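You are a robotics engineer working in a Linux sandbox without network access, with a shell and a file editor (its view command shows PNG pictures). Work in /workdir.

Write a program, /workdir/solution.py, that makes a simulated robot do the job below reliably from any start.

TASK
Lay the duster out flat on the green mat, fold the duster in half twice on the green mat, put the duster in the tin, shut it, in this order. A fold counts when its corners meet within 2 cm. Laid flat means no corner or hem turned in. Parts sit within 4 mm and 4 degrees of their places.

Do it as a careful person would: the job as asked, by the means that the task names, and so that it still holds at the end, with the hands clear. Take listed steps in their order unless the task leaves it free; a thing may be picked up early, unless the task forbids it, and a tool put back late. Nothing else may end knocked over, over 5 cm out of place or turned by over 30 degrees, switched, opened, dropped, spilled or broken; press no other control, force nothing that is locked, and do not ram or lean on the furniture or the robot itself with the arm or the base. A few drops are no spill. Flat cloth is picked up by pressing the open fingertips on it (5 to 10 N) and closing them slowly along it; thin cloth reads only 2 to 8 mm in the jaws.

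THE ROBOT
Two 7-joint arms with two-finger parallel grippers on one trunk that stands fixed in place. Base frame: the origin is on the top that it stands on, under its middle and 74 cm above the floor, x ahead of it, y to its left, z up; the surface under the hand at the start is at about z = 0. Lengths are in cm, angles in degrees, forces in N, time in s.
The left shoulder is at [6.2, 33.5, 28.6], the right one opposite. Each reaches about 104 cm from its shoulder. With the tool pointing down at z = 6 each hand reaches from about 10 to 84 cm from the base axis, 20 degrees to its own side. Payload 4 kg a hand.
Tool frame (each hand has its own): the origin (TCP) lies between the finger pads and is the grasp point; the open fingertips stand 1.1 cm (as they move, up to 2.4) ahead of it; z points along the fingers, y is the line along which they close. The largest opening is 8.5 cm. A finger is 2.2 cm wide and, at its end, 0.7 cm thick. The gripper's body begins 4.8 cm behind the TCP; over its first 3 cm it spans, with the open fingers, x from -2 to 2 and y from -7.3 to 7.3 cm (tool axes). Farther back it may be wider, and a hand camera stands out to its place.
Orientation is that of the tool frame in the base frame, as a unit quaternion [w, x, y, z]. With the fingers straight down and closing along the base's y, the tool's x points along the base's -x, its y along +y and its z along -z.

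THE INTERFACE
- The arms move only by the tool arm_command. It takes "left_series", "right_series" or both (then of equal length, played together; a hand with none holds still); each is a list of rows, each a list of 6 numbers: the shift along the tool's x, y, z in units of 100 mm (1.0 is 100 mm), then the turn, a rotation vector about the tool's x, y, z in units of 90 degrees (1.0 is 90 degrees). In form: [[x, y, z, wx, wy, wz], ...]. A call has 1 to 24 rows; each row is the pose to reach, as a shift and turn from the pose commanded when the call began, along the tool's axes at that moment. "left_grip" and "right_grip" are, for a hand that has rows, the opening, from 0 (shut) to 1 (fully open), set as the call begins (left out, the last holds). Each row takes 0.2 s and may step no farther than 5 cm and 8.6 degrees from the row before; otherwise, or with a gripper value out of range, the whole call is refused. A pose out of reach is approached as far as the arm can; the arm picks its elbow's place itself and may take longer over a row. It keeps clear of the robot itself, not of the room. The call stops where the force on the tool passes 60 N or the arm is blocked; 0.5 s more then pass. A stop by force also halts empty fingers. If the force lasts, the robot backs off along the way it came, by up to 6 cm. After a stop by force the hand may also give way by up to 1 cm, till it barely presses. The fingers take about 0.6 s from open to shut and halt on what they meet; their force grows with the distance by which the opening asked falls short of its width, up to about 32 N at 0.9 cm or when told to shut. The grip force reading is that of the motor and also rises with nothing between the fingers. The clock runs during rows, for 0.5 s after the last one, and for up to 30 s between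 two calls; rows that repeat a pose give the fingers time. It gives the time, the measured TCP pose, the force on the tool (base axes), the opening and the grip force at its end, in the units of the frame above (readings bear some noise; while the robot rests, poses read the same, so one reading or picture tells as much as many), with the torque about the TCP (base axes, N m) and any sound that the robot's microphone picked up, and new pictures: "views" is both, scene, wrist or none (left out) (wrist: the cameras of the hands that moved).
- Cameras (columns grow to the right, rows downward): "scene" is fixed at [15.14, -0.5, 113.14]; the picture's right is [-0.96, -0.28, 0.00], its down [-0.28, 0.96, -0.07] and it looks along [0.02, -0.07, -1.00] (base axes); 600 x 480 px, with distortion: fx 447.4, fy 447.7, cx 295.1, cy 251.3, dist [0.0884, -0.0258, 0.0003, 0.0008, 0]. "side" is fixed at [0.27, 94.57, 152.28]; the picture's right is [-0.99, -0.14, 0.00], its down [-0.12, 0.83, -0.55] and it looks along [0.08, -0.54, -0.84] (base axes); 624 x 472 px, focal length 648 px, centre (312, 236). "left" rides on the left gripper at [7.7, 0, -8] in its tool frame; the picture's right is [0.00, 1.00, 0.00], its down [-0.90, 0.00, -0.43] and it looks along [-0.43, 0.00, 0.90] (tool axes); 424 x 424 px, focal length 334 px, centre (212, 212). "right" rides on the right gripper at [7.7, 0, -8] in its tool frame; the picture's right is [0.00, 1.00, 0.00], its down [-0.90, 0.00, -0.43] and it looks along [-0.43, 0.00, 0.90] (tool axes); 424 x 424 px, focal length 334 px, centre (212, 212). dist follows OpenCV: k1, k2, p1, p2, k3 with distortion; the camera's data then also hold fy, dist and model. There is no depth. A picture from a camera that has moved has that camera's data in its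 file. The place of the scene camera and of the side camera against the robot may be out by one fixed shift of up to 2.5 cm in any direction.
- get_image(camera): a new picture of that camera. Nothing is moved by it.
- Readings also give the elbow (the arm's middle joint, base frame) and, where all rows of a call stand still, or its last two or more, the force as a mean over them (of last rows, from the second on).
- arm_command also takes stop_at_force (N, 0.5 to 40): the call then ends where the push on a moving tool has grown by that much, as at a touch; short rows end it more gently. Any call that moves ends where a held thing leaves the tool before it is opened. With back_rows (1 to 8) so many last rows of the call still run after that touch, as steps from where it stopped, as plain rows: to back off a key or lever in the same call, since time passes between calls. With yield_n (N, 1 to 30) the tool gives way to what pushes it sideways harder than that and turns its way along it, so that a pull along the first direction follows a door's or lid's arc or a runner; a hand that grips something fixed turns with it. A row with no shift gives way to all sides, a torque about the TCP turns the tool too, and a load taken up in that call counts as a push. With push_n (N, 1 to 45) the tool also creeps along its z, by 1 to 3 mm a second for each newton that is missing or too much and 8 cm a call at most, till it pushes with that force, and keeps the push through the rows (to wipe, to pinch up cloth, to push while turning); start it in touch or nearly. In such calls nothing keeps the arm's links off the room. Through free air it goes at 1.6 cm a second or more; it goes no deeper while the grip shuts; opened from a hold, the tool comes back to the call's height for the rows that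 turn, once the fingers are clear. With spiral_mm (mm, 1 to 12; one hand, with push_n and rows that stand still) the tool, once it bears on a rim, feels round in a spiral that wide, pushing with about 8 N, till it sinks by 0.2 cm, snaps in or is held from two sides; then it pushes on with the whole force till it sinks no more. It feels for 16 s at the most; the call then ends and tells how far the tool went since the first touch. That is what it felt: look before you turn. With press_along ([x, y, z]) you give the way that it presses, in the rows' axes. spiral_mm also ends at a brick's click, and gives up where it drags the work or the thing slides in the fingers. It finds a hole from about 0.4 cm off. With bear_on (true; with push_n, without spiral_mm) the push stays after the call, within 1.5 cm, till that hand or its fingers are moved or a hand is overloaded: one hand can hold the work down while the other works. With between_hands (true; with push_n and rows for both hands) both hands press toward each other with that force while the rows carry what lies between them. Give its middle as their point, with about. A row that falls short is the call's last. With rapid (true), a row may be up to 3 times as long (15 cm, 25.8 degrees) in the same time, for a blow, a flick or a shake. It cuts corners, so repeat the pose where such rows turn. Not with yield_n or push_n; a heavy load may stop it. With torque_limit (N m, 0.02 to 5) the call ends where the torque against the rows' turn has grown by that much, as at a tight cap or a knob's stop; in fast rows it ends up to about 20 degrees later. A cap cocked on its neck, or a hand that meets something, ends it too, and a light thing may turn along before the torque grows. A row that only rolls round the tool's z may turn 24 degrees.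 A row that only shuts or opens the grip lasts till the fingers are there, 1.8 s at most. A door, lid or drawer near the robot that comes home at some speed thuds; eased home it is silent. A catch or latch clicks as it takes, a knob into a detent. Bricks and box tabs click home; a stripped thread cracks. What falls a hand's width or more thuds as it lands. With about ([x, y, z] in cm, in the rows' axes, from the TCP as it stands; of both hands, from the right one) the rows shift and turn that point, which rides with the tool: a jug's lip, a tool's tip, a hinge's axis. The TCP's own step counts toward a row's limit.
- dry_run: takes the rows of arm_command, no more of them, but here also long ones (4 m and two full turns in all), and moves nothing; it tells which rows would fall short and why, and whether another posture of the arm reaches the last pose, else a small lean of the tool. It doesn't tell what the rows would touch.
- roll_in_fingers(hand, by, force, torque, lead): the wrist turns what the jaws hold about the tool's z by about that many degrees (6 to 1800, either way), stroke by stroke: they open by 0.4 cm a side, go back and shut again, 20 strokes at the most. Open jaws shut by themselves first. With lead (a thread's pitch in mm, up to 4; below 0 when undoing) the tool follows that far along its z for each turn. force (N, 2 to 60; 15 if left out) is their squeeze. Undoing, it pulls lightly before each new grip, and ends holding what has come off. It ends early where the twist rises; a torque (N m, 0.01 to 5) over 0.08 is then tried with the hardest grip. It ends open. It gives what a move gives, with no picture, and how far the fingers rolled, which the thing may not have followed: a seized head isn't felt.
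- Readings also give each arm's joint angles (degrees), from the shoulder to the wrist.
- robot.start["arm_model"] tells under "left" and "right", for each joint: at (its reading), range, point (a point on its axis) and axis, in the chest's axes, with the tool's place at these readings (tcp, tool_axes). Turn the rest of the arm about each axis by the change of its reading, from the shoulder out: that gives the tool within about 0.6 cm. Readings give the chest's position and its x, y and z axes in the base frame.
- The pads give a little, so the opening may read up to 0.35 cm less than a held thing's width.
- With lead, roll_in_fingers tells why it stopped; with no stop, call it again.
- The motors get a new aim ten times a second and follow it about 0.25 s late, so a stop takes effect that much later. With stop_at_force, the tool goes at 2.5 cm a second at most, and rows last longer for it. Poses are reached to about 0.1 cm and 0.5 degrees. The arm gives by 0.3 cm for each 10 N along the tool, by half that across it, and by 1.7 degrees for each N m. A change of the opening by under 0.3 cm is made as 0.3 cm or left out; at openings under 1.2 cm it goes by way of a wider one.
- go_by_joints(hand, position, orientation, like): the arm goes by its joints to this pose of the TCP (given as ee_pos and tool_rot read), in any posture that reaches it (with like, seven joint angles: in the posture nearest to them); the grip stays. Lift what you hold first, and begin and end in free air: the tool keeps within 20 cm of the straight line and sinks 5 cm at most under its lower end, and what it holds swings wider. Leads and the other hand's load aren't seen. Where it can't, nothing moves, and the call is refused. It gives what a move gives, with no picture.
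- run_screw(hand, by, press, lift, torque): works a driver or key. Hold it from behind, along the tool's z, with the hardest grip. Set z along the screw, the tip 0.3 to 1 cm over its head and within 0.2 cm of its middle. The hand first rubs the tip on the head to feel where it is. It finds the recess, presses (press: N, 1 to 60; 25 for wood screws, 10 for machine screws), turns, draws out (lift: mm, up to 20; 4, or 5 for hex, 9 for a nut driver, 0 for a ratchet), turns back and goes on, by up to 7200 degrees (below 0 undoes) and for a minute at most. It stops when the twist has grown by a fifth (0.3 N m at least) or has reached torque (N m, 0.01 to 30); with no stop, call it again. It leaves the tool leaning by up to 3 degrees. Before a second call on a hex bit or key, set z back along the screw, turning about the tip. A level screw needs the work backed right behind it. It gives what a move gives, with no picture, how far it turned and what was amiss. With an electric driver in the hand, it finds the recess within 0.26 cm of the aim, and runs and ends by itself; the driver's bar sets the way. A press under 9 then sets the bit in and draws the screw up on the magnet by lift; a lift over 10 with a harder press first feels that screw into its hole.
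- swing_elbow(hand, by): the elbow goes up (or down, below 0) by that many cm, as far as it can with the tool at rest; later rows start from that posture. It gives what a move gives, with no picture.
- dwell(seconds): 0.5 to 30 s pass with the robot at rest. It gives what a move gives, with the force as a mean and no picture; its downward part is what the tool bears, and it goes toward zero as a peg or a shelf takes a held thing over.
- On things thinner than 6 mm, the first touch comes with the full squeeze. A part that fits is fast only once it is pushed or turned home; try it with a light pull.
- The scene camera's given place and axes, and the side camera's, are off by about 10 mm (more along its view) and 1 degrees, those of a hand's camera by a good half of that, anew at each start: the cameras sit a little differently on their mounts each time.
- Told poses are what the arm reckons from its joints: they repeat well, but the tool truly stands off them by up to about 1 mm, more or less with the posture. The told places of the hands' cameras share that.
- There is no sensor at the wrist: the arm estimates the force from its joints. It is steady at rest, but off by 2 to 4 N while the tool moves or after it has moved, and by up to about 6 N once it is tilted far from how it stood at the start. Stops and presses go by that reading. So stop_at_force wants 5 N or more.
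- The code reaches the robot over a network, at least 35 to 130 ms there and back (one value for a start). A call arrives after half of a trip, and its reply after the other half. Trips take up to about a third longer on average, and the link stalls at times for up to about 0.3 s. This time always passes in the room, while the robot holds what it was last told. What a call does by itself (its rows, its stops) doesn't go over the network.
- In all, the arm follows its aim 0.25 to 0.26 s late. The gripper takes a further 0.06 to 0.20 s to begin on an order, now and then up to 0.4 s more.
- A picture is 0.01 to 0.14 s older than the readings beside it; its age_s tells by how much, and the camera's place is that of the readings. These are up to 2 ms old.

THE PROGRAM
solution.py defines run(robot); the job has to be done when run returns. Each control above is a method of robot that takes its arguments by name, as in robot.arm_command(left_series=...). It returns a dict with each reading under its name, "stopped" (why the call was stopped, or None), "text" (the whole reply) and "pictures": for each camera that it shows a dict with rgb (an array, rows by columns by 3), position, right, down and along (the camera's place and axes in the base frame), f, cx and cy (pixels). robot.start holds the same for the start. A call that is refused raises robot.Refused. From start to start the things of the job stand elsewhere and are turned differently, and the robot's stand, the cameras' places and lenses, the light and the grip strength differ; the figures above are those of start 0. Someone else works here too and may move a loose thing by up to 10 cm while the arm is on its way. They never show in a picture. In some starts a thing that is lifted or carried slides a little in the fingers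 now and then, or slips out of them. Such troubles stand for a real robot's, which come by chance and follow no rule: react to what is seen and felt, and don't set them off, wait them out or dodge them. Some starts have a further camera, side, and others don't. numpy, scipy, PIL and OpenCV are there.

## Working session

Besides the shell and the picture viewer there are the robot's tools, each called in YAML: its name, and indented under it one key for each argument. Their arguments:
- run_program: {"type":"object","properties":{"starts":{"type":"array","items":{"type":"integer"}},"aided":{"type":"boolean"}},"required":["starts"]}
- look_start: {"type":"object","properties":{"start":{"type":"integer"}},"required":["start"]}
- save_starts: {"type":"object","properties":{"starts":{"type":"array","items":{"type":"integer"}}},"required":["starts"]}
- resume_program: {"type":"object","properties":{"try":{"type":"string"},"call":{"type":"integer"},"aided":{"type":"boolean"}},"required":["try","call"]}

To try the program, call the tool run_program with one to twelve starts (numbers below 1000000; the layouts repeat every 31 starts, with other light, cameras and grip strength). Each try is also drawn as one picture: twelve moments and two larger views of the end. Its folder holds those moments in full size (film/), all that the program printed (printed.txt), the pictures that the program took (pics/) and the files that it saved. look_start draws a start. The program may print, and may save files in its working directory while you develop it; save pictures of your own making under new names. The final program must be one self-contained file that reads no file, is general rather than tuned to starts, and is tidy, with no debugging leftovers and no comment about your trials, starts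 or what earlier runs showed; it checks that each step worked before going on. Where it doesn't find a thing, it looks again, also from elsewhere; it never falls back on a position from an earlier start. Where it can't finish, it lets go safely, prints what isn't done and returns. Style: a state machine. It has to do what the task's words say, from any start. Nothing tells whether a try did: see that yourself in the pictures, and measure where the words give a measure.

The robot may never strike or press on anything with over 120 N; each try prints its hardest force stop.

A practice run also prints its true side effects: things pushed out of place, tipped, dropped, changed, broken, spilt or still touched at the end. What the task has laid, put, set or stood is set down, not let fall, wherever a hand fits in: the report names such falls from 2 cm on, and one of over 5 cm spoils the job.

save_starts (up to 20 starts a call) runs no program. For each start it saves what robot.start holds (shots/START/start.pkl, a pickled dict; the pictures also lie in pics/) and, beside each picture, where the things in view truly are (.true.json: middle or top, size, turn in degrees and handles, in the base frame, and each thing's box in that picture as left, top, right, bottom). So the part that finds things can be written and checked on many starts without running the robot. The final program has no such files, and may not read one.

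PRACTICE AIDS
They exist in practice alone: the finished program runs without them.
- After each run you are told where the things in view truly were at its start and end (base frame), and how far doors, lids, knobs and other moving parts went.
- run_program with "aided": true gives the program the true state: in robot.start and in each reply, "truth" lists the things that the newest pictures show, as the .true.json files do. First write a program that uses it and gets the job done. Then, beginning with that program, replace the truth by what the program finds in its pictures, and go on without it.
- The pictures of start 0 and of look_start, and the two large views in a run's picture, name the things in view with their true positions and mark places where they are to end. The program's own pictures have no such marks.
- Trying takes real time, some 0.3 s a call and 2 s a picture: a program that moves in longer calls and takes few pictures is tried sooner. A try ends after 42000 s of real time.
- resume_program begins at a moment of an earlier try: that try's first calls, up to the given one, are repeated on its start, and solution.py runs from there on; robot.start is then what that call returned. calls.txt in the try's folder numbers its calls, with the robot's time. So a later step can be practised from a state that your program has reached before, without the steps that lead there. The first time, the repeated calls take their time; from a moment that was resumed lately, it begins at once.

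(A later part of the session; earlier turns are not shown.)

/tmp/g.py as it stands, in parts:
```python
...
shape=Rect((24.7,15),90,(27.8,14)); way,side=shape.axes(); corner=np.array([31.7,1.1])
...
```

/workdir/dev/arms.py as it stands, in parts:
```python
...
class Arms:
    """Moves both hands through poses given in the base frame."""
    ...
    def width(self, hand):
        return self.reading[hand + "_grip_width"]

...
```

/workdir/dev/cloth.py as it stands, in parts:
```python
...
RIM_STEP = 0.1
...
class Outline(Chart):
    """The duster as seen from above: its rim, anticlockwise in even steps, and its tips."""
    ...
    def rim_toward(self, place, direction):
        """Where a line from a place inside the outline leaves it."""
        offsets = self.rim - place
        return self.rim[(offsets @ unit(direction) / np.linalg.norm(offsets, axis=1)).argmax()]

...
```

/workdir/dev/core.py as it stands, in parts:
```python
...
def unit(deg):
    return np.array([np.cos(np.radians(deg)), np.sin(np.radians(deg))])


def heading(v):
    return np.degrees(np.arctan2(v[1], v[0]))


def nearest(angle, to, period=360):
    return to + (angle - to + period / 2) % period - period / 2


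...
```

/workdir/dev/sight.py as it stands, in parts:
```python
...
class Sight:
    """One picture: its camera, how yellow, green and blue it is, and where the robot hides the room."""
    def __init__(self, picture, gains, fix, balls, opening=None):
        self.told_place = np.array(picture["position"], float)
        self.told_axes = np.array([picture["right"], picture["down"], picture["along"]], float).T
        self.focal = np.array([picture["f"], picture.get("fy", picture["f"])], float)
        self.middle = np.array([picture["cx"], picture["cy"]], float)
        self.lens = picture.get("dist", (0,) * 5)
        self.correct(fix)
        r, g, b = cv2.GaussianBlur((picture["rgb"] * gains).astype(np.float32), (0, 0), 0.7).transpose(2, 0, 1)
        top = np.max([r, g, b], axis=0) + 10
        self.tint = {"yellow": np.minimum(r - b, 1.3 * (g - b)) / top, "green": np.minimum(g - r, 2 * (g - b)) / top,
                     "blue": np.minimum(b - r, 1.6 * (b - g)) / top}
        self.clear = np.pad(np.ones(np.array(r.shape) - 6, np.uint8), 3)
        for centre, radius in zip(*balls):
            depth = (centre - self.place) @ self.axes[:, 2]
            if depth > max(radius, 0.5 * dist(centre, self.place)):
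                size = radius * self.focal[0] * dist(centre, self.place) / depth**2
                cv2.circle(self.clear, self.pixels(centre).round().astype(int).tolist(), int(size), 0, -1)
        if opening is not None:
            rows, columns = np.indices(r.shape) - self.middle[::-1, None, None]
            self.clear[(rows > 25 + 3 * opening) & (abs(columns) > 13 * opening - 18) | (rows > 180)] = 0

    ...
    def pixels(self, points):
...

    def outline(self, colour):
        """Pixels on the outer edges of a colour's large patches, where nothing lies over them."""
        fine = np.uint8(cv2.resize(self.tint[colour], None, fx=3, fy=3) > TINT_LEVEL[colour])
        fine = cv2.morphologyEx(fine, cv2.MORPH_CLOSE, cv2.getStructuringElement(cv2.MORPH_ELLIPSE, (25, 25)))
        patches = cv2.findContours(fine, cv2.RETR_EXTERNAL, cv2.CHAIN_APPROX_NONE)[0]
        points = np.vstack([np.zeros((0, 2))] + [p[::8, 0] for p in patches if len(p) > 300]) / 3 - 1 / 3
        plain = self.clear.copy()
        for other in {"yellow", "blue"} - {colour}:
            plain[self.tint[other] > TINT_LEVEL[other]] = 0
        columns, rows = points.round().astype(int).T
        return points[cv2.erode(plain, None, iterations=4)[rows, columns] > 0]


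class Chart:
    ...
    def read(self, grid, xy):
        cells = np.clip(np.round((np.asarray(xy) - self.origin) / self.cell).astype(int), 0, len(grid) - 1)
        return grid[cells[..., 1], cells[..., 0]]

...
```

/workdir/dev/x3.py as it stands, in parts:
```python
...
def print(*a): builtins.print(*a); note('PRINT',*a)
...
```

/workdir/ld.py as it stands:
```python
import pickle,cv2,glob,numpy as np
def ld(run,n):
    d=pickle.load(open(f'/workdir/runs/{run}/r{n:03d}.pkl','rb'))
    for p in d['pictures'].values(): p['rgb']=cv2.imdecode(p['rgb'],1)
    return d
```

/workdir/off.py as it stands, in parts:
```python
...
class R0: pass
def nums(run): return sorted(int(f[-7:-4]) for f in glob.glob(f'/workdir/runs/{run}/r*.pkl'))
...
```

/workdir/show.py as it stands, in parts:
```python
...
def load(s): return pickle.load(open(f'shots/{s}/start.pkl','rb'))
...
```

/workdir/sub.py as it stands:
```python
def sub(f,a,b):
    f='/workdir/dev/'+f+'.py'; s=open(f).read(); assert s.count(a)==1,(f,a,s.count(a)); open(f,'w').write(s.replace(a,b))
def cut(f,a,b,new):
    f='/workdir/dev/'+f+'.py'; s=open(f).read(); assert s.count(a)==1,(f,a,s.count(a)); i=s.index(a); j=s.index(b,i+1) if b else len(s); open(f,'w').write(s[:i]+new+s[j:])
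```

```bash
cd /workdir; cat > e4.py <<'E'
from sub import *
sub('sight','''        self.clear = np.pad(''','''        self.light = np.log(top)
        self.clear = np.pad(''')
sub('sight','''    def outline(self, colour):''','''    def brightness(self, xy, z):
        """The logarithm of the brightness on a grid of places at the level z."""
        at = self.pixels(np.dstack([xy, np.full(xy.shape[:2], z)])).astype(np.float32)
        return cv2.remap(self.light, at, None, cv2.INTER_LINEAR)

    def outline(self, colour):''')
E
python3 e4.py; cat > t53.py <<'E'
from off import *
import pickle
def lag(sight,outline,place,direction,z=1.1):
    rim,depths=outline.rim_toward(place,direction),np.arange(0.3,6,RIM_STEP)
    grid=rim-depths[:,None,None]*unit(direction)+np.linspace(-0.8,0.8,9)[:,None]*unit(direction+90)
    light=sight.brightness(grid,z).mean(1)
    steps=(light[6:]-light[:-6])
    sharp=gaussian_filter1d(light,1.5,order=1)[3:-3]*4-gaussian_filter1d(light,5,order=1)[3:-3]*4
    pk=np.flatnonzero((steps==maximum_filter1d(steps,7))&(steps>0.025))
    return ' '.join(f'{depths[k+3]:.1f}:{steps[k]:.2f}/{sharp[k]:.2f}' for k in pk)
for r_ in sys.argv[1:]:
  for dd in sorted(glob.glob(f'runs/{r_}_start*')):
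    run=dd[5:]
    L=open(f'runs/{run}/log.txt').read(); m=re.findall(r'STATE check_tin after call (\d+)',L)
    if not m: continue
    ns=[n for n in nums(run) if n>int(m[0])]
    if not ns: continue
    st=pickle.load(open(sorted(glob.glob(f'runs/{run}/state*.pk'))[-1],'rb'))
    d=ld(run,ns[0]); r=R0(); r.start=d; a=Arms(r); p=d['pictures']['right']; s=Sight(p,st['gains']['right'],st['fixes']['right'],((),()),a.width('right'))
    t={t['name']:t for t in d['truth']}; T=np.array(t['duster']['own_corners']); tin=[x for x in d['truth'] if x['name']=='tin' and 'centre' in x][0]; c=np.array(tin['centre'])[:2]
    way=nearest(tin['yaw'],heading(T[:,:2].mean(0)-c)-45,90); o=Outline([s],c,11,0.9)
    v=(T[:,:2]-c)@unit(way); v=(v-v.max())[np.argsort(T[:,2])]
    print(run,'true',v.round(1),'open %.2f'%o.open.mean(),'|',lag(s,o,o.centre+3.6*unit(way+90),way),'|',lag(s,o,o.centre-3.6*unit(way+90),way))
E
python3 t53.py 048 047 046 045 044
```

```text
048_start341 true [-0.9 -0.5  0.  -1.9] open 0.00 | 0.6:0.51/0.33 1.8:0.16/0.08 4.7:0.04/0.01 | 0.6:0.22/0.12 1.9:0.03/0.00 4.4:0.05/0.02
048_start343 true [-0.   0.  -2.1 -0.6] open 0.02 | 0.9:0.14/0.08 2.3:0.16/0.07 | 0.6:0.08/0.03 1.9:0.25/0.10 2.8:0.04/-0.01
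048_start344 true [ 0.  -1.2 -0.4 -3. ] open 0.00 | 1.8:0.20/0.11 5.6:0.03/0.02 | 0.6:0.24/0.11 1.4:0.09/0.01 5.4:0.04/0.01
048_start347 true [ 0.  -2.7 -0.6 -2.4] open 0.00 | 0.8:0.09/0.03 1.9:0.03/0.00 | 0.8:0.18/0.09 2.0:0.06/0.00
048_start348 true [-0.2 -0.4  0.  -1.2] open 0.00 | 1.3:0.12/0.05 2.5:0.03/0.01 | 1.2:0.10/0.04 2.1:0.05/0.00 3.0:0.03/0.01
048_start363 true [-0.4 -0.3  0.  -0.9] open 0.00 | 1.0:0.18/0.08 | 0.9:0.25/0.10 4.6:0.03/0.01 5.6:0.03/0.01
048_start364 true [-2.3  0.  -1.  -1.9] open 0.00 | 0.6:0.14/0.07 1.7:0.10/0.04 | 0.6:0.21/0.09 1.4:0.03/-0.00 1.8:0.03/-0.01
048_start368 true [ 0.  -0.9 -2.2 -0.8] open 0.00 | 0.6:0.36/0.22 2.0:0.18/0.10 | 1.5:0.14/0.06 2.6:0.03/-0.00
047_start314 true [-0.4 -0.4  0.  -1.8] open 0.02 | 1.6:0.18/0.07 4.3:0.05/0.01 | 1.0:0.37/0.11 2.8:0.03/0.01 4.1:0.03/0.00 4.9:0.03/0.01
047_start339 true [-4.2 -0.7 -0.6  0. ] open 0.00 | 2.4:0.08/0.03 3.8:0.03/0.01 4.8:0.03/0.02 | 0.6:0.07/0.01 3.2:0.04/0.01
045_start157 true [ 0.  -1.1 -3.1 -4.7] open 0.00 | 0.8:0.14/0.07 3.8:0.23/0.11 | 
045_start160 true [-1.9 -0.4  0.  -0.2] open 0.00 | 3.1:0.03/0.01 | 0.8:0.04/0.01
045_start165 true [-0.8 -0.1  0.  -0.1] open 0.00 |  | 0.9:0.14/0.04 3.9:0.05/0.02
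045_start167 true [ 0.  -1.1 -0.4 -3.2] open 0.01 |  | 0.6:0.04/0.02
045_start169 true [-1.4 -3.4  0.  -1.7] open 0.00 | 1.5:0.11/0.07 5.6:0.38/0.21 | 0.9:0.05/0.01
045_start181 true [ 0.  -0.3 -2.2 -0. ] open 0.00 | 4.0:0.04/0.01 | 1.2:0.03/0.01 4.0:0.04/0.01
044_start155 true [-0.6 -0.2  0.  -1.3] open 0.09 | 0.6:0.22/0.07 1.5:0.21/0.09 | 0.6:0.25/0.02 1.0:0.23/0.10 4.7:0.03/0.00
044_start157 true [-1.  -0.7  0.  -2.1] open 0.00 | 0.9:0.14/0.08 2.2:0.04/0.01 | 1.2:0.30/0.08 2.5:0.03/-0.00 5.4:0.04/0.02
044_start158 true [-0.3 -0.4 -1.4  0. ] open 0.00 | 1.5:0.20/0.08 2.8:0.04/0.01 5.6:0.04/0.02 | 1.1:0.11/0.05 2.2:0.14/0.03
044_start160 true [-0.1 -0.1  0.  -1.3] open 0.00 | 1.3:0.17/0.07 | 0.6:0.17/0.09 1.8:0.03/-0.00
044_start161 true [-1.7  0.  -2.4 -0.3] open 0.00 | 0.6:0.13/0.05 4.6:0.03/0.01 | 1.1:0.19/0.10 2.2:0.04/0.00
044_start162 true [ 0.  -0.  -0.5 -2. ] open 0.00 | 0.6:0.07/0.04 1.9:0.10/0.05 | 1.4:0.18/0.11 2.5:0.03/-0.01 3.4:0.04/0.01
044_start163 true [ 0.  -0.4 -0.5 -0.9] open 0.00 | 0.6:0.18/0.06 | 0.8:0.19/0.06
044_start165 true [-0.4 -0.2  0.  -1.2] open 0.00 | 1.2:0.20/0.13 | 1.1:0.24/0.08 2.1:0.07/0.00
044_start167 true [ 0.  -1.3 -1.7 -0.1] open 0.00 | 0.6:0.03/0.02 1.8:0.05/0.03 | 1.1:0.09/0.04 2.2:0.08/0.04 4.7:0.05/0.01
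044_start169 true [-1.3 -2.1  0.  -0.9] open 0.03 | 1.2:0.08/0.04 | 0.6:0.19/0.07
044_start173 true [ 0.  -2.1 -1.1 -1.2] open 0.05 | 0.7:0.25/0.16 | 0.6:0.43/0.23
044_start181 true [ 0.  -2.5 -2.2 -0.8] open 0.00 | 0.9:0.13/0.07 2.5:0.03/0.00 3.3:0.04/0.01 | 1.7:0.36/0.22 5.0:0.04/0.02
```

```bash
cd /workdir; ls; wc -l dev/*.py; cat mk.sh
```

```text
__pycache__
c.py
cal1.pkl
cal31.pkl
cal35.pkl
cal4.pkl
cal8.pkl
common.py
dev
dev_016
dev_025
dev_028
dev_029
dev_030
dev_031
dev_037
dev_038
dev_039
dev_040
dev_041
dev_043
dev_044
dev_045
dev_046
dev_047
dev_048
dev_049
drift.py
e.py
e1.py
e2.py
e3.py
e4.py
f19.txt
f3.txt
ff.sh
final.py
fl.py
k1.py
k2.py
k3.py
k4.py
k5.py
ld.py
lg.py
m.png
m0.png
m1.png
m2.png
mk.sh
mon.py
o.py
off.py
pics
pk.py
runs
shots
show.py
show2.py
sl.py
solution.py
st.py
start0
sub.py
sw.py
t1.py
t10.py
t11.py
t12.py
t13.py
t14.py
t15.py
t16.py
t17.py
t18.py
t19.py
t2.py
t20.py
t21.py
t22.py
t23.py
t24.py
t25.py
t26.py
t27.py
t28.py
t29.py
t3.py
t30.py
t31.py
t32.py
t33.py
t34.py
t35.py
t36.py
t37.py
t38.py
t39.py
t4.py
t40.py
t41.py
t42.py
t43.py
t44.py
t45.py
t46.py
t47.py
t48.py
t49.py
t5.py
t50.py
t51.py
t52.py
t53.py
t6.py
t7.py
t8.py
t9.py
tr.py
v.py
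w.py
z.py
   224 dev/arms.py
   127 dev/cloth.py
   241 dev/core.py
    51 dev/eyes.py
    91 dev/fake.py
   170 dev/flat.py
    50 dev/fold.py
    60 dev/fold2.py
    40 dev/fold3.py
    47 dev/fold4.py
     1 dev/full.py
   247 dev/hands.py
    62 dev/lay1.py
    12 dev/lid1.py
    21 dev/lid2.py
   186 dev/main.py
    70 dev/s10.py
    55 dev/s11.py
    29 dev/s12.py
    29 dev/s13.py
    34 dev/s14.py
    50 dev/sc1.py
    86 dev/sc2.py
   126 dev/scene.py
   212 dev/sight.py
    28 dev/spy.py
    33 dev/st4.py
    43 dev/st5.py
    24 dev/st6.py
    43 dev/st7.py
    50 dev/st8.py
    37 dev/st9.py
   154 dev/tin.py
   134 dev/tri.py
   100 dev/two.py
    68 dev/x3.py
  3035 total
cd /workdir/dev; cat core.py sight.py cloth.py arms.py eyes.py scene.py hands.py flat.py fold.py tin.py main.py > ../final.py
if [ -n "$1" ]; then cat ../final.py spy.py x3.py $1.py > ../solution.py; else cp ../final.py ../solution.py; fi; cd ..; python3 -m py_compile solution.py
```

```bash
cd /workdir; cat dev/core.py dev/sight.py dev/cloth.py
```

```text
from collections import namedtuple
from itertools import product

import cv2
import numpy as np
from scipy.ndimage import gaussian_filter1d, maximum_filter1d
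from scipy.optimize import least_squares, minimize
from scipy.spatial.transform import Rotation as Rot

# ---------------------------------------------------------------- geometry

HANDS = ("left", "right")
OTHER = {"left": "right", "right": "left"}
SHOULDER = {"left": np.array([6.0, 33.0, 28.6]), "right": np.array([6.0, -33.0, 28.6])}
UPPER_ARM, FOREARM, WRIST_TO_TCP = 42.1, 31.5, 31.0
JOINT_SIGNS = np.array([-1, 1, 1, 1, 1, 1, 1])
TCP_TO_TIP = 2.3
FULL_OPENING, FINGER, FINGER_LINK = 8.5, 0.7, 5.7
SAFE_GAP = 2.5
UP = np.array([0, 0, 1.0, 0, 0, 0])

# Balls that enclose the hand: x, y, z in the tool frame, and radius.
HAND_BALLS = np.array([
    [0, 1.8, 0.6, 1.3], [0, -1.8, 0.6, 1.3], [0, 2.4, -2.2, 1.7], [0, -2.4, -2.2, 1.7],
    [0, 4.6, -6.3, 2.5], [0, -4.6, -6.3, 2.5], [0, 0, -6.3, 2.8], [0, 0, -11, 4.4], [-4.2, 0, -10.5, 2.6],
    [7.9, 0, -9.3, 2.2], [4.8, 2.6, -15, 2.7], [4.8, -2.6, -15, 2.7],
    [0, 0, -17.5, 4.3], [0, 0, -24, 4.3], [0, 0, -31, 5.5]])

# The robot's fixed parts as rods: one end, other end, radius.
FIXED_RODS = [((6, 33, 0), (6, 33, 16), 4.8), ((6, -33, 0), (6, -33, 16), 4.8),
              ((6, 33, 16), (6, 33, 29), 6.2), ((6, -33, 16), (6, -33, 29), 6.2),
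              ((0, 0, -1), (0, 0, 0), 5.6), ((0, 0, 0), (0, 0, 9), 3.2), ((6.6, -2.2, 12), (6.6, 2.2, 12), 1.5),
              ((6.6, 2.2, 12), (-10, 2.2, 12), 1.5), ((6.6, -2.2, 12), (-10, -2.2, 12), 1.5),
              ((0, 0, 12), (-16, 0, 74), 2.8)]


def unit(deg):
    return np.array([np.cos(np.radians(deg)), np.sin(np.radians(deg))])


def heading(v):
    return np.degrees(np.arctan2(v[1], v[0]))


def nearest(angle, to, period=360):
    return to + (angle - to + period / 2) % period - period / 2


def dist(a, b):
    return float(np.linalg.norm(np.asarray(a, float) - b))


def pose(xy, z, yaw, lean=0.0, toward=0.0):
    """Fingertip place, heading of the hand's camera side, and lean of the hand's body."""
    return np.r_[xy[0], xy[1], z, yaw, lean * unit(toward)]


def turned(p, xy, turn):
    """Pose p, taken level to another place and turned about the upright."""
    return pose(xy, p[2], p[3] + turn, np.hypot(*p[4:]), heading(p[4:]) + turn)


def lean_matrix(p):
    return Rot.from_rotvec(np.c_[-p[:, 5], p[:, 4], np.zeros(len(p))], degrees=True).as_matrix()


def frames(poses):
    """TCP places and tool rotations of poses."""
    p = np.atleast_2d(poses)
    turn = Rot.from_euler("z", p[:, 3:4], degrees=True).as_matrix() * [1, -1, -1]
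    rot = lean_matrix(p) @ turn
    return p[:, :3] - TCP_TO_TIP * rot[:, :, 2], rot


def posture(hand, poses):
    """Elbow-up joint angles (degrees, signs of the left arm), elbows and wrists of poses."""
    tcp, rot = frames(poses)
    wrist = tcp - WRIST_TO_TCP * rot[:, :, 2]
    v = wrist - SHOULDER[hand]
    span = np.linalg.norm(v, axis=1)
    swing = np.arctan2(v[:, 1], v[:, 0])
    bend = np.arccos(np.clip((span**2 - UPPER_ARM**2 - FOREARM**2) / (2 * UPPER_ARM * FOREARM), -1, 1))
    lift = np.arccos(v[:, 2] / span) - np.arctan2(FOREARM * np.sin(bend), UPPER_ARM + FOREARM * np.cos(bend))
    upper = Rot.from_euler("ZY", np.c_[swing, lift]).as_matrix()[:, :, 2]
    m = Rot.from_euler("ZY", np.c_[swing, lift + bend]).as_matrix().transpose(0, 2, 1) @ (rot * [-1, -1, 1])
    angles = np.c_[-swing, lift, 0 * lift, bend, np.arctan2(m[:, 1, 2], m[:, 0, 2]),
                   np.arccos(np.clip(m[:, 2, 2], -1, 1)), np.arctan2(m[:, 2, 1], -m[:, 2, 0])]
    angles = np.degrees(angles)
    angles[:, 6] = nearest(angles[:, 6], -angles[:, 0] - np.atleast_2d(poses)[:, 3])
    return angles, SHOULDER[hand] + UPPER_ARM * upper, wrist


def foresee(hand, angles, poses):
    """Joint angles and elbows along poses, each reached with the least motion of the joints, as the arm does it."""
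    q, course = np.radians(angles) * JOINT_SIGNS, []
    for wrist, goal in zip(posture(hand, poses)[2], frames(poses)[1] * [-1, -1, 1]):
        for _ in range(2):
            rot, axes = np.eye(3), []
            for k, angle in enumerate(q):
                axes.append(rot[:, 2 - k % 2])
                rot = Rot.from_rotvec(angle * axes[-1]).as_matrix() @ rot
            elbow, fore = SHOULDER[hand] + UPPER_ARM * axes[2], FOREARM * axes[4]
            levers = [elbow + fore - SHOULDER[hand]] * 3 + [fore] + [0 * fore] * 3
            error = np.r_[wrist - elbow - fore, Rot.from_matrix(goal @ rot.T).as_rotvec()]
            q = q + np.linalg.pinv(np.c_[np.cross(axes, levers), axes].T) @ error
        course.append(np.r_[np.degrees(q) * JOINT_SIGNS, elbow])
    return np.hsplit(np.array(course), [7])


def unwound(hand, poses):
    """Poses with their yaw counted so that the last joint is within half a turn of its middle."""
    p = np.array(poses, float)
    p[..., 3] += 360 * np.round(posture(hand, p)[0][:, 6] / 360).reshape(p.shape[:-1])
    return p


def roll_excess(hand, xy, yaw):
    """By how much an upright hand's yaw has to change for its last joint to stay well within range."""
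    roll = posture(hand, pose(xy, 10, yaw))[0][0, 6]
    return roll - np.clip(roll, -155, 155)


def joint_margin(hand, poses):
    """Degrees left to the nearest joint limit or awkward posture."""
    q = posture(hand, poses)[0]
    return np.min([141 - q[:, 3], q[:, 3] - 15, q[:, 5] - 8, 114 - q[:, 5],
                   170 - abs(q[:, 6]), 110 - abs(q[:, 4])], axis=0)


def balls_round(hand, tcp, rot, elbow):
    """Centres (pose, ball, xyz) and radii of balls round the hand, forearm and upper arm."""
    wrist = tcp - WRIST_TO_TCP * rot[:, :, 2]
    parts = [tcp[:, None] + np.einsum("nij,bj->nbi", rot, HAND_BALLS[:, :3]),
             np.stack([wrist + (elbow - wrist) * t for t in (0.25, 0.5, 0.75, 1)], 1),
             np.stack([elbow + (SHOULDER[hand] - elbow) * t for t in (0.2, 0.4, 0.6)], 1)]
    return np.concatenate(parts, 1), np.r_[HAND_BALLS[:, 3], 4.5, 4.5, 5.5, 6.5, 6.0, 5.5, 5.5]


def arm_balls(hand, poses, elbow=None):
    return balls_round(hand, *frames(poses), posture(hand, poses)[1] if elbow is None else np.atleast_2d(elbow))


def swept_balls(hand, stops):
    """Balls round the arm while its joints turn evenly from one set of angles to the next."""
    q = np.linspace(stops[:-1], stops[1:], 20).reshape(-1, 7) * JOINT_SIGNS
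    upper = Rot.from_euler("ZYZ", q[:, :3], degrees=True)
    fore = upper * Rot.from_euler("YZ", q[:, 3:5], degrees=True)
    rot = (fore * Rot.from_euler("YZ", q[:, 5:], degrees=True)).as_matrix() * [-1, -1, 1]
    elbow = SHOULDER[hand] + upper.apply([0, 0, UPPER_ARM])
    return balls_round(hand, elbow + fore.apply([0, 0, FOREARM]) + WRIST_TO_TCP * rot[:, :, 2], rot, elbow)


def rod_distance(points, a, b):
    a, ab = np.asarray(a, float), np.subtract(b, a)
    t = np.clip((points - a) @ ab / (ab @ ab), 0, 1)
    return np.linalg.norm(points - a - t[..., None] * ab, axis=-1)


def ball_gap(first, second):
    (a, ra), (b, rb) = first, second
    gaps = np.linalg.norm(a[:, :, None] - b[:, None], axis=-1) - ra[:, None] - rb
    return gaps.min(axis=(1, 2))


class Rect:
    """A rectangle that lies level, with the height of its top."""

    def __init__(self, centre, yaw, size, top=0.0):
        self.centre, self.yaw, self.top = np.array(centre[:2], float), float(yaw), top
        self.size = np.broadcast_to(np.asarray(size, float), 2)

    def axes(self):
        return np.array([unit(self.yaw), unit(self.yaw + 90)])

    def at(self, u, v):
        return self.centre + np.array([u, v]) @ self.axes()

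    def facing(self, yaw):
        """The same rectangle, with its first axis the one nearest to yaw."""
        quarters = round((nearest(self.yaw, yaw, 90) - self.yaw) / 90)
        return Rect(self.centre, self.yaw + 90 * quarters, np.roll(self.size, quarters), self.top)

    def corners(self):
        return np.array([self.at(*(self.size / 2 * s)) for s in ((1, 1), (-1, 1), (-1, -1), (1, -1))])

    def rim(self, count=3):
        """Points round the outline, so many to a side."""
        corners = self.corners()
        return np.vstack([np.linspace(a, b, count, endpoint=False) for a, b in zip(corners, np.roll(corners, -1, 0))])

    def outside(self, xy):
        """Signed distance of points from the outline, below zero inside."""
        d = abs((np.asarray(xy)[..., :2] - self.centre) @ self.axes().T) - self.size / 2
        return np.linalg.norm(np.maximum(d, 0), axis=-1) + np.minimum(d.max(axis=-1), 0)

    def gap(self, points):
        return np.hypot(np.maximum(self.outside(points), 0), np.maximum(points[..., 2] - self.top, 0))


def clearance(hand, poses, boxes=()):
    """Smallest gap of the arm to the table, the robot's fixed parts, its own upper arm and boxes."""
    centres, radii = arm_balls(hand, poses)
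    n = len(HAND_BALLS)
    gaps = [(centres[:, 2:, 2] - radii[2:]).min(1) + 1.0,
            ball_gap((centres[:, :n - 1], radii[:n - 1]), (centres[:, -3:], radii[-3:]))]
    gaps += [(rod_distance(centres[:, :-2], a, b) - r - radii[:-2]).min(1) for a, b, r in FIXED_RODS]
    gaps += [(box.gap(centres) - radii).min(1) for box in boxes]
    return np.min(gaps, axis=0)


def room_for(hand, poses, boxes, other=None):
    """Gap (cm) of poses to everything, the other arm's balls included; limits count as gaps."""
    gaps = [clearance(hand, poses, boxes), 1 + joint_margin(hand, poses) / 3,
            (56 - np.linalg.norm(np.atleast_2d(poses)[:, 4:], axis=1)) / 4]
    if other is not None:
        gaps.append(ball_gap(arm_balls(hand, poses), other))
    return np.min(gaps, axis=0)


SWERVES = np.array([(0, 0, 0, yaw, x, y) for yaw in range(-40, 41, 20) for x in range(-40, 41, 8)
                    for y in range(-40, 41, 8) if np.hypot(x, y) <= 42], float)
SWERVE_COST = ((SWERVES / [1, 1, 1, 40, 24, 24])**2).sum(1)
SWERVE_STEP = (SWERVES[:, None, 3:] - SWERVES[:, 3:]) / [20, 8, 8]
SWERVE_STEP = np.where(abs(SWERVE_STEP).max(-1) > 1, np.inf, 0.4 * (SWERVE_STEP**2).sum(-1))


def swerve(hand, poses, boxes, other, fixed_end):
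    """Leans and turns the hand along a fingertip path as little as keeps the arm clear."""
    cost, came_from = np.where(SWERVE_COST == 0, 0, np.inf), []
    for i in range(1, len(poses)):
        beside = other and (other[0][[min(i, len(other[0]) - 1)]], other[1])
        room = room_for(hand, poses[i] + SWERVES, boxes, beside)
        total = cost[:, None] + SWERVE_STEP
        came_from.append(total.argmin(0))
        cost = total.min(0) + SWERVE_COST + 3 * np.maximum(SAFE_GAP - room, 0)**2
    chosen = [SWERVE_COST.argmin() if fixed_end else cost.argmin()]
    for back in came_from[::-1]:
        chosen.append(back[chosen[-1]])
    offsets = SWERVES[chosen[::-1]]
    offsets[1:-1] = (offsets[:-2] + 2 * offsets[1:-1] + offsets[2:]) / 4
    return poses + offsets


# ---------------------------------------------------------------- pictures

CAMERA_PLACE = np.array([7.7, 0, -8.0])
CAMERA_AIM = np.array([-0.33, 0, 0.944])
MOUNT_ERROR = (0.5, 0.5, 0.7, 0.5, 0.5, 0.5)
MAT_SIDE = 37.1
TINT_LEVEL = {"yellow": 0.33, "green": 0.22, "blue": 0.25}
FIXED_BALLS = (np.vstack([np.linspace(a, b, 2 + int(dist(a, b) / 2)) for a, b, _ in FIXED_RODS]),
               np.hstack([np.full(2 + int(dist(a, b) / 2), r) for a, b, r in FIXED_RODS]))


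def white_gains(rgb):
    """Channel gains that make the greyish parts of a picture grey."""
    pixels = rgb.reshape(-1, 3).astype(float)
    top, low = pixels.max(1), pixels.min(1)
    greys = pixels[(top - low < 0.25 * top) & (top > 40) & (top < 245)]
    if len(greys) < 1000:
        return np.ones(3)
    return 1 / np.median(greys / greys.mean(1, keepdims=True), axis=0)


class Sight:
    """One picture: its camera, how yellow, green and blue it is, and where the robot hides the room."""

    def __init__(self, picture, gains, fix, balls, opening=None):
        self.told_place = np.array(picture["position"], float)
        self.told_axes = np.array([picture["right"], picture["down"], picture["along"]], float).T
        self.focal = np.array([picture["f"], picture.get("fy", picture["f"])], float)
        self.middle = np.array([picture["cx"], picture["cy"]], float)
        self.lens = picture.get("dist", (0,) * 5)
        self.correct(fix)
        r, g, b = cv2.GaussianBlur((picture["rgb"] * gains).astype(np.float32), (0, 0), 0.7).transpose(2, 0, 1)
        top = np.max([r, g, b], axis=0) + 10
        self.tint = {"yellow": np.minimum(r - b, 1.3 * (g - b)) / top, "green": np.minimum(g - r, 2 * (g - b)) / top,
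                     "blue": np.minimum(b - r, 1.6 * (b - g)) / top}
        self.light = np.log(top)
        self.clear = np.pad(np.ones(np.array(r.shape) - 6, np.uint8), 3)
        for centre, radius in zip(*balls):
            depth = (centre - self.place) @ self.axes[:, 2]
            if depth > max(radius, 0.5 * dist(centre, self.place)):
                size = radius * self.focal[0] * dist(centre, self.place) / depth**2
                cv2.circle(self.clear, self.pixels(centre).round().astype(int).tolist(), int(size), 0, -1)
        if opening is not None:
            rows, columns = np.indices(r.shape) - self.middle[::-1, None, None]
            self.clear[(rows > 25 + 3 * opening) & (abs(columns) > 13 * opening - 18) | (rows > 180)] = 0

    def correct(self, fix):
        """Shifts (cm) and turns (degrees) the camera in its own axes."""
        self.place = self.told_place + self.told_axes @ fix[:3]
        self.axes = self.told_axes @ Rot.from_rotvec(fix[3:], degrees=True).as_matrix()

    def pixels(self, points):
        p = (points - self.place) @ self.axes
        x, y = np.clip(np.moveaxis(p[..., :2] / np.maximum(p[..., 2:], 1e-3), -1, 0), -1.5, 1.5)
        k1, k2, p1, p2, k3 = self.lens
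        r = np.minimum(x * x + y * y, 1.2)
        gain = 1 + k1 * r + k2 * r**2 + k3 * r**3
        bent = [x * gain + 2 * p1 * x * y + p2 * (r + 2 * x * x), y * gain + p1 * (r + 2 * y * y) + 2 * p2 * x * y]
        return np.stack(bent, -1) * self.focal + self.middle

    def ground(self, pixels, z):
        """Where the rays of a hand camera's pixels meet the level z."""
        rays = np.c_[(pixels - self.middle) / self.focal, np.ones(len(pixels))] @ self.axes.T
        return self.place[:2] + rays[:, :2] * ((z - self.place[2]) / np.minimum(rays[:, 2:], -1e-3))

    def sample(self, points, colour, blue_hides):
        """Whether each point of a grid has the colour, and whether it can be seen."""
        at = self.pixels(points).astype(np.float32)
        clear = self.clear.copy()
        if colour == "yellow" and blue_hides:
            clear[cv2.dilate(np.uint8(self.tint["blue"] > TINT_LEVEL["blue"]), None, iterations=2) > 0] = 0
        return (cv2.remap(self.tint[colour], at, None, cv2.INTER_LINEAR) > TINT_LEVEL[colour],
                cv2.remap(clear, at, None, cv2.INTER_NEAREST) > 0)

    def brightness(self, xy, z):
        """The logarithm of the brightness on a grid of places at the level z."""
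        at = self.pixels(np.dstack([xy, np.full(xy.shape[:2], z)])).astype(np.float32)
        return cv2.remap(self.light, at, None, cv2.INTER_LINEAR)

    def outline(self, colour):
        """Pixels on the outer edges of a colour's large patches, where nothing lies over them."""
        fine = np.uint8(cv2.resize(self.tint[colour], None, fx=3, fy=3) > TINT_LEVEL[colour])
        fine = cv2.morphologyEx(fine, cv2.MORPH_CLOSE, cv2.getStructuringElement(cv2.MORPH_ELLIPSE, (25, 25)))
        patches = cv2.findContours(fine, cv2.RETR_EXTERNAL, cv2.CHAIN_APPROX_NONE)[0]
        points = np.vstack([np.zeros((0, 2))] + [p[::8, 0] for p in patches if len(p) > 300]) / 3 - 1 / 3
        plain = self.clear.copy()
        for other in {"yellow", "blue"} - {colour}:
            plain[self.tint[other] > TINT_LEVEL[other]] = 0
        columns, rows = points.round().astype(int).T
        return points[cv2.erode(plain, None, iterations=4)[rows, columns] > 0]


class Chart:
    """A view of one colour from straight above, merged from sights."""

    def __init__(self, sights, colour, centre, reach, cell, z=0.3, blue_hides=True):
        self.cell, self.origin = cell, np.asarray(centre[:2], float) - reach
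        steps = np.arange(0, 2 * reach, cell)
        self.xy = np.stack(np.meshgrid(steps, steps), -1) + self.origin
        points = np.dstack([self.xy, np.full(self.xy.shape[:2], z)])
        coloured, visible = np.array([s.sample(points, colour, blue_hides) for s in sights]).swapaxes(0, 1)
        self.seen = visible.any(0)
        self.seen[[0, -1]] = self.seen[:, [0, -1]] = False
        self.mask = self.seen & (coloured | ~visible).all(0)

    def places(self, cells):
        return self.origin + np.asarray(cells) * self.cell

    def read(self, grid, xy):
        cells = np.clip(np.round((np.asarray(xy) - self.origin) / self.cell).astype(int), 0, len(grid) - 1)
        return grid[cells[..., 1], cells[..., 0]]

    def disc(self, radius):
        n = int(round(radius / self.cell))
        return np.uint8(np.hypot(*np.mgrid[-n:n + 1, -n:n + 1]) <= n + 0.3)

    def keep_largest(self, gap):
        """Drops all but the largest patch, with its narrow gaps and its holes filled."""
        closed = cv2.morphologyEx(np.uint8(self.mask), cv2.MORPH_CLOSE, self.disc(gap))
        patches = cv2.findContours(closed, cv2.RETR_EXTERNAL, cv2.CHAIN_APPROX_NONE)[0]
        self.rim, filled = np.zeros((0, 2)), np.zeros_like(closed)
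        if patches:
            rim = max(patches, key=cv2.contourArea)
            self.rim = self.places(rim[:, 0])
            cv2.drawContours(filled, [rim], 0, 1, -1)
        self.mask = filled > 0
        self.area = self.mask.sum() * self.cell**2
        return self


def bounding(points, top=0.0):
    centre, size, yaw = cv2.minAreaRect(np.float32(points))
    return Rect(centre, yaw, size, top)


def calibrate(sights, mat):
    """The mat, and each hand camera's small offset on its mount, from the mat's edges in several sights."""
    edges = [(hand, s, s.outline("green")) for hand, s in sights]
    edges = [(hand, s, e[abs(mat.outside(s.ground(e, mat.top))) < 2.5]) for hand, s, e in edges]

    def unpack(v):
        return Rect(v[:2], v[2], v[3:5], mat.top), {"left": v[5:11], "right": v[11:]}

    def misfit(v, limit):
        rect, fixes = unpack(v)
        parts = [v[5:] / np.tile(MOUNT_ERROR, 2), [7 * (rect.size.mean() - MAT_SIDE)]]
        for hand, s, e in edges:
            s.correct(fixes[hand])
            parts.append(limit * np.tanh(rect.outside(s.ground(e, rect.top)) / limit) / 0.6)
        return np.hstack(parts)

    v = np.r_[mat.centre, mat.yaw, mat.size, np.zeros(12)]
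    for limit in (2.0, 0.3):
        v = least_squares(misfit, v, args=(limit,), max_nfev=40).x
    return unpack(v)


def find_squares(sights, side, centre, reach, least):
    """Blue squares near a place, best first, each with whether it has a knob in its middle."""
    chart, cloth = (Chart(sights, colour, centre, reach + side, 0.5, 2.0, False) for colour in ("blue", "yellow"))
    plain = chart.seen & ~chart.mask & ~cloth.mask
    votes = np.float32(chart.mask) - plain
    offsets = np.stack(np.meshgrid(*[np.arange(-32, 33) * chart.cell] * 2), -1)
    yaws, scores = np.arange(0, 90, 6), []
    for yaw in yaws:
        outside = Rect((0, 0), yaw, side).outside(offsets)
        kernel = (outside < 0) - 0.5 * ((outside > 1) & (outside < 3.5))
        scores.append(cv2.filter2D(votes, -1, kernel / (outside < 0).sum(), borderType=cv2.BORDER_CONSTANT))
    scores, found = np.array(scores) * (np.linalg.norm(chart.xy - centre, axis=-1) < reach), []
    while len(found) < 2 and scores.max() > least:
        k, row, column = np.unravel_index(scores.argmax(), scores.shape)
        square = Rect(chart.xy[row, column], yaws[k], side)
        scores[:, square.outside(chart.xy) < 0.35 * side] = 0
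        middle = np.linalg.norm(chart.xy - square.centre, axis=-1) < 4
        found.append((square, (middle & plain).sum() * chart.cell**2 > 2))
    return found


def knob_in(sight, centre, reach):
    """The place of the roundest knob-sized gap in a blue patch, or None."""
    chart, cloth = (Chart([sight], colour, centre, reach, 0.15, 6.5, False) for colour in ("blue", "yellow"))
    blue = cv2.morphologyEx(np.uint8(chart.mask), cv2.MORPH_CLOSE, chart.disc(0.4))
    count, labels = cv2.connectedComponents(1 - blue, connectivity=4)
    knobs = []
    for gap in (labels == k for k in range(1, count)):
        area = gap.sum() * chart.cell**2
        if 2.5 < area < 13 and cloth.mask[gap].mean() < 0.3:
            middle, radius = cv2.minEnclosingCircle(np.float32(chart.xy[gap]))
            knobs.append((area / (np.pi * radius**2), middle))
    roundness, middle = max(knobs, default=(0, None))
    return np.array(middle) if roundness > 0.55 else None


def fit_box(sights, guess, top):
    """Fits the outline of a blue box to the sights; gives it with the share of its outline that fits."""
    levels = np.linspace(0, top, 5)
    rays = np.hstack([[s.ground(e, z) for z in levels] for s in sights for e in [s.outline("blue")]])
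    rays = rays[:, abs(guess.outside(rays).min(0)) < 2.5]
    if rays.shape[1] < 30:
        return guess, 0.0

    def misfit(v):
        return np.r_[Rect(v[:2], v[2], v[3]).outside(rays).min(0), v[3] - guess.size[0]]

    v = np.r_[guess.centre, guess.yaw, guess.size[0]]
    for scale in (0.6, 0.08):
        v = least_squares(misfit, v, loss="cauchy", f_scale=scale, max_nfev=40).x
    box = Rect(v[:2], v[2], v[3], top)
    fitting = rays[-1, abs(misfit(v)[:-1]) < 0.2] - box.centre
    return box, len(np.unique(np.degrees(np.arctan2(fitting[:, 1], fitting[:, 0])) // 15)) / 24


# ---------------------------------------------------------------- the duster's outline

SIDE = 27.8
HEM, DIAGONAL = 27.3, 39.1
FOLDED = SIDE / 2 + 0.2
RIM_STEP = 0.1


class Tip:
    """A point of the outline that juts out; quality tells how much it looks like a plain corner."""

    def __init__(self, place, inward, quality):
        self.place, self.inward, self.quality = place, inward, quality


def line_through(points):
    """Middle of points and their direction, from the first to the last."""
    middle = points.mean(0)
    along = np.linalg.svd(points - middle, full_matrices=False)[2][0]
    return middle, along * np.sign(along @ (points[-1] - points[0]))


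def cross(a, b):
    return a[..., 0] * b[..., 1] - a[..., 1] * b[..., 0]


class Outline(Chart):
    """The duster as seen from above: its rim, anticlockwise in even steps, and its tips."""

    def __init__(self, sights, centre, reach, z=0.3):
        super().__init__(sights, "yellow", centre, reach, RIM_STEP, z)
        self.keep_largest(RIM_STEP)
        self.tips, self.open = [], np.zeros(len(self.rim), bool)
        if self.area > 4:
            rim = gaussian_filter1d(self.rim[::-1], 1.5, axis=0, mode="wrap")
            walked = np.r_[0, np.linalg.norm(np.diff(rim, axis=0), axis=1).cumsum()]
            self.rim = np.c_[tuple(np.interp(np.arange(0, walked[-1], RIM_STEP), walked, c) for c in rim.T)]
            self.open = self.read(cv2.erode(np.uint8(self.seen | self.mask), self.disc(0.4), borderValue=0), self.rim) > 0
            self.centre = self.xy[self.mask].mean(0)
            self.find_tips()

    def stretch(self, first, last):
        return np.arange(first, last) % len(self.rim)

    def find_tips(self):
        before, after = self.rim - np.roll(self.rim, 12, 0), np.roll(self.rim, -12, 0) - self.rim
        turn = np.degrees(np.arctan2(cross(before, after), (before * after).sum(1)))
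        for i in np.flatnonzero((turn > 32) & (turn == maximum_filter1d(turn, 25, mode="wrap"))):
            if not self.open[self.stretch(i - 20, i + 20)].all():
                continue
            (a, to_tip), (b, away) = (line_through(self.rim[self.stretch(i + k, i + k + 17)]) for k in (-21, 5))
            angle = 180 - np.degrees(np.arctan2(cross(to_tip, away), to_tip @ away))
            apex = a + to_tip * cross(b - a, away) / max(cross(to_tip, away), 0.2)
            blunt = np.linalg.norm(self.rim[self.stretch(i - 5, i + 6)] - apex, axis=1).min()
            quality = np.exp(-((angle - 88) / 26)**2 - (max(blunt - 0.2, 0) / 0.3)**2)
            self.tips.append(Tip(apex if blunt < 0.4 else self.rim[i], heading(away - to_tip), quality))

    def fit(self, size):
        """The rectangle of a size whose sides follow most of the outline without cutting through it."""
        rim, half = self.rim[self.open | (self.open.sum() < 30)][::3], np.asarray(size) / 2
        tries = []
        for yaw in range(0, 180, 2):
            axes = np.array([unit(yaw), unit(yaw + 90)])
            along = self.rim @ axes.T
            tries += [Rect(np.array(c) @ axes, yaw, size) for c in product(*zip(along.min(0) + half, along.max(0) - half))]
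        gaps = np.array([rect.outside(rim) for rect in tries])
        best = tries[(np.exp(-(gaps / 0.5)**2) - 2 * (gaps > 0.8)).sum(1).argmax()]
        v = least_squares(lambda v: Rect(v[:2], v[2], size).outside(rim), np.r_[best.centre, best.yaw],
                          loss="cauchy", f_scale=0.3, max_nfev=20).x
        return Rect(v[:2], v[2], size)

    def tip_near(self, place, within):
        """The most corner-like tip near a place, if there is one."""
        return max((t for t in self.tips if dist(t.place, place) < within), key=lambda t: t.quality, default=None)

    def corner_tips(self, rect):
        """The tips at a rectangle's corners; where none is seen, the corner or the outline's nearest point stands in."""
        tips = []
        for k, corner in enumerate(rect.corners()):
            tip, gaps = self.tip_near(corner, 3.5), np.linalg.norm(self.rim - corner, axis=1)
            place = tip.place if tip and tip.quality > 0.3 else self.rim[gaps.argmin()] if self.open[gaps.argmin()] else corner
            tips.append(Tip(place, rect.yaw + 225 + 90 * k, tip.quality + 0.01 if tip else 0))
        return tips

    def share(self, rect):
        """The duster's area against a rectangle's, counting what is hidden of the rectangle as covered."""
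        hidden = ~self.seen & ~self.mask & (rect.outside(self.xy) < 0)
        return (self.area + hidden.sum() * self.cell**2) / rect.size.prod()

    def farthest(self, direction):
        """The point of the outline that lies farthest in a direction."""
        place = self.rim[(self.rim @ unit(direction)).argmax()]
        return Tip(place, heading(self.centre - place), 0)

    def rim_toward(self, place, direction):
        """Where a line from a place inside the outline leaves it."""
        offsets = self.rim - place
        return self.rim[(offsets @ unit(direction) / np.linalg.norm(offsets, axis=1)).argmax()]

    def between(self, a, b):
        """The length of the rim between two places on it, the shorter way round."""
        steps = abs(np.subtract(*(np.linalg.norm(self.rim - place, axis=1).argmin() for place in (a, b))))
        return min(steps, len(self.rim) - steps) * RIM_STEP

    def misfit(self, rect):
        """How far (cm) the outline falls short of a rectangle at the most, and how far it juts out of it."""
        gaps = rect.outside(self.rim[self.open])
        return -gaps.min(initial=0), gaps.max(initial=0)

    def flaws(self, tips):
        """By how much (cm) the diagonals between four tips fall short, and the outline bulges beyond them."""
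        corners = np.array([tip.place for tip in tips])
        sides = np.roll(corners, -1, 0) - corners
        beyond = cross(self.rim[self.open][:, None] - corners, sides) / np.maximum(np.linalg.norm(sides, axis=1), 1)
        return DIAGONAL - np.linalg.norm(corners[:2] - corners[2:], axis=1).min(), beyond.max(initial=0)

    def differs(self, earlier):
        """Whether this outline, as far as it is seen, is not where an earlier one was."""
        rims = [self.rim[self.open][::5], earlier.rim[earlier.open][::5]]
        rims[1] = rims[1][self.read(cv2.erode(np.uint8(self.seen), self.disc(1.0)), rims[1]) > 0]
        rims[0] = rims[0][earlier.read(cv2.erode(np.uint8(earlier.seen), self.disc(1.0)), rims[0]) > 0]
        if not len(self.rim):
            return True
        gaps = np.hstack([np.linalg.norm(a[:, None] - b[::3], axis=-1).min(1) for a, b in zip(rims, (earlier.rim, self.rim))])
        return len(gaps) > 0 and np.mean(gaps > 1.5) > 0.35
```

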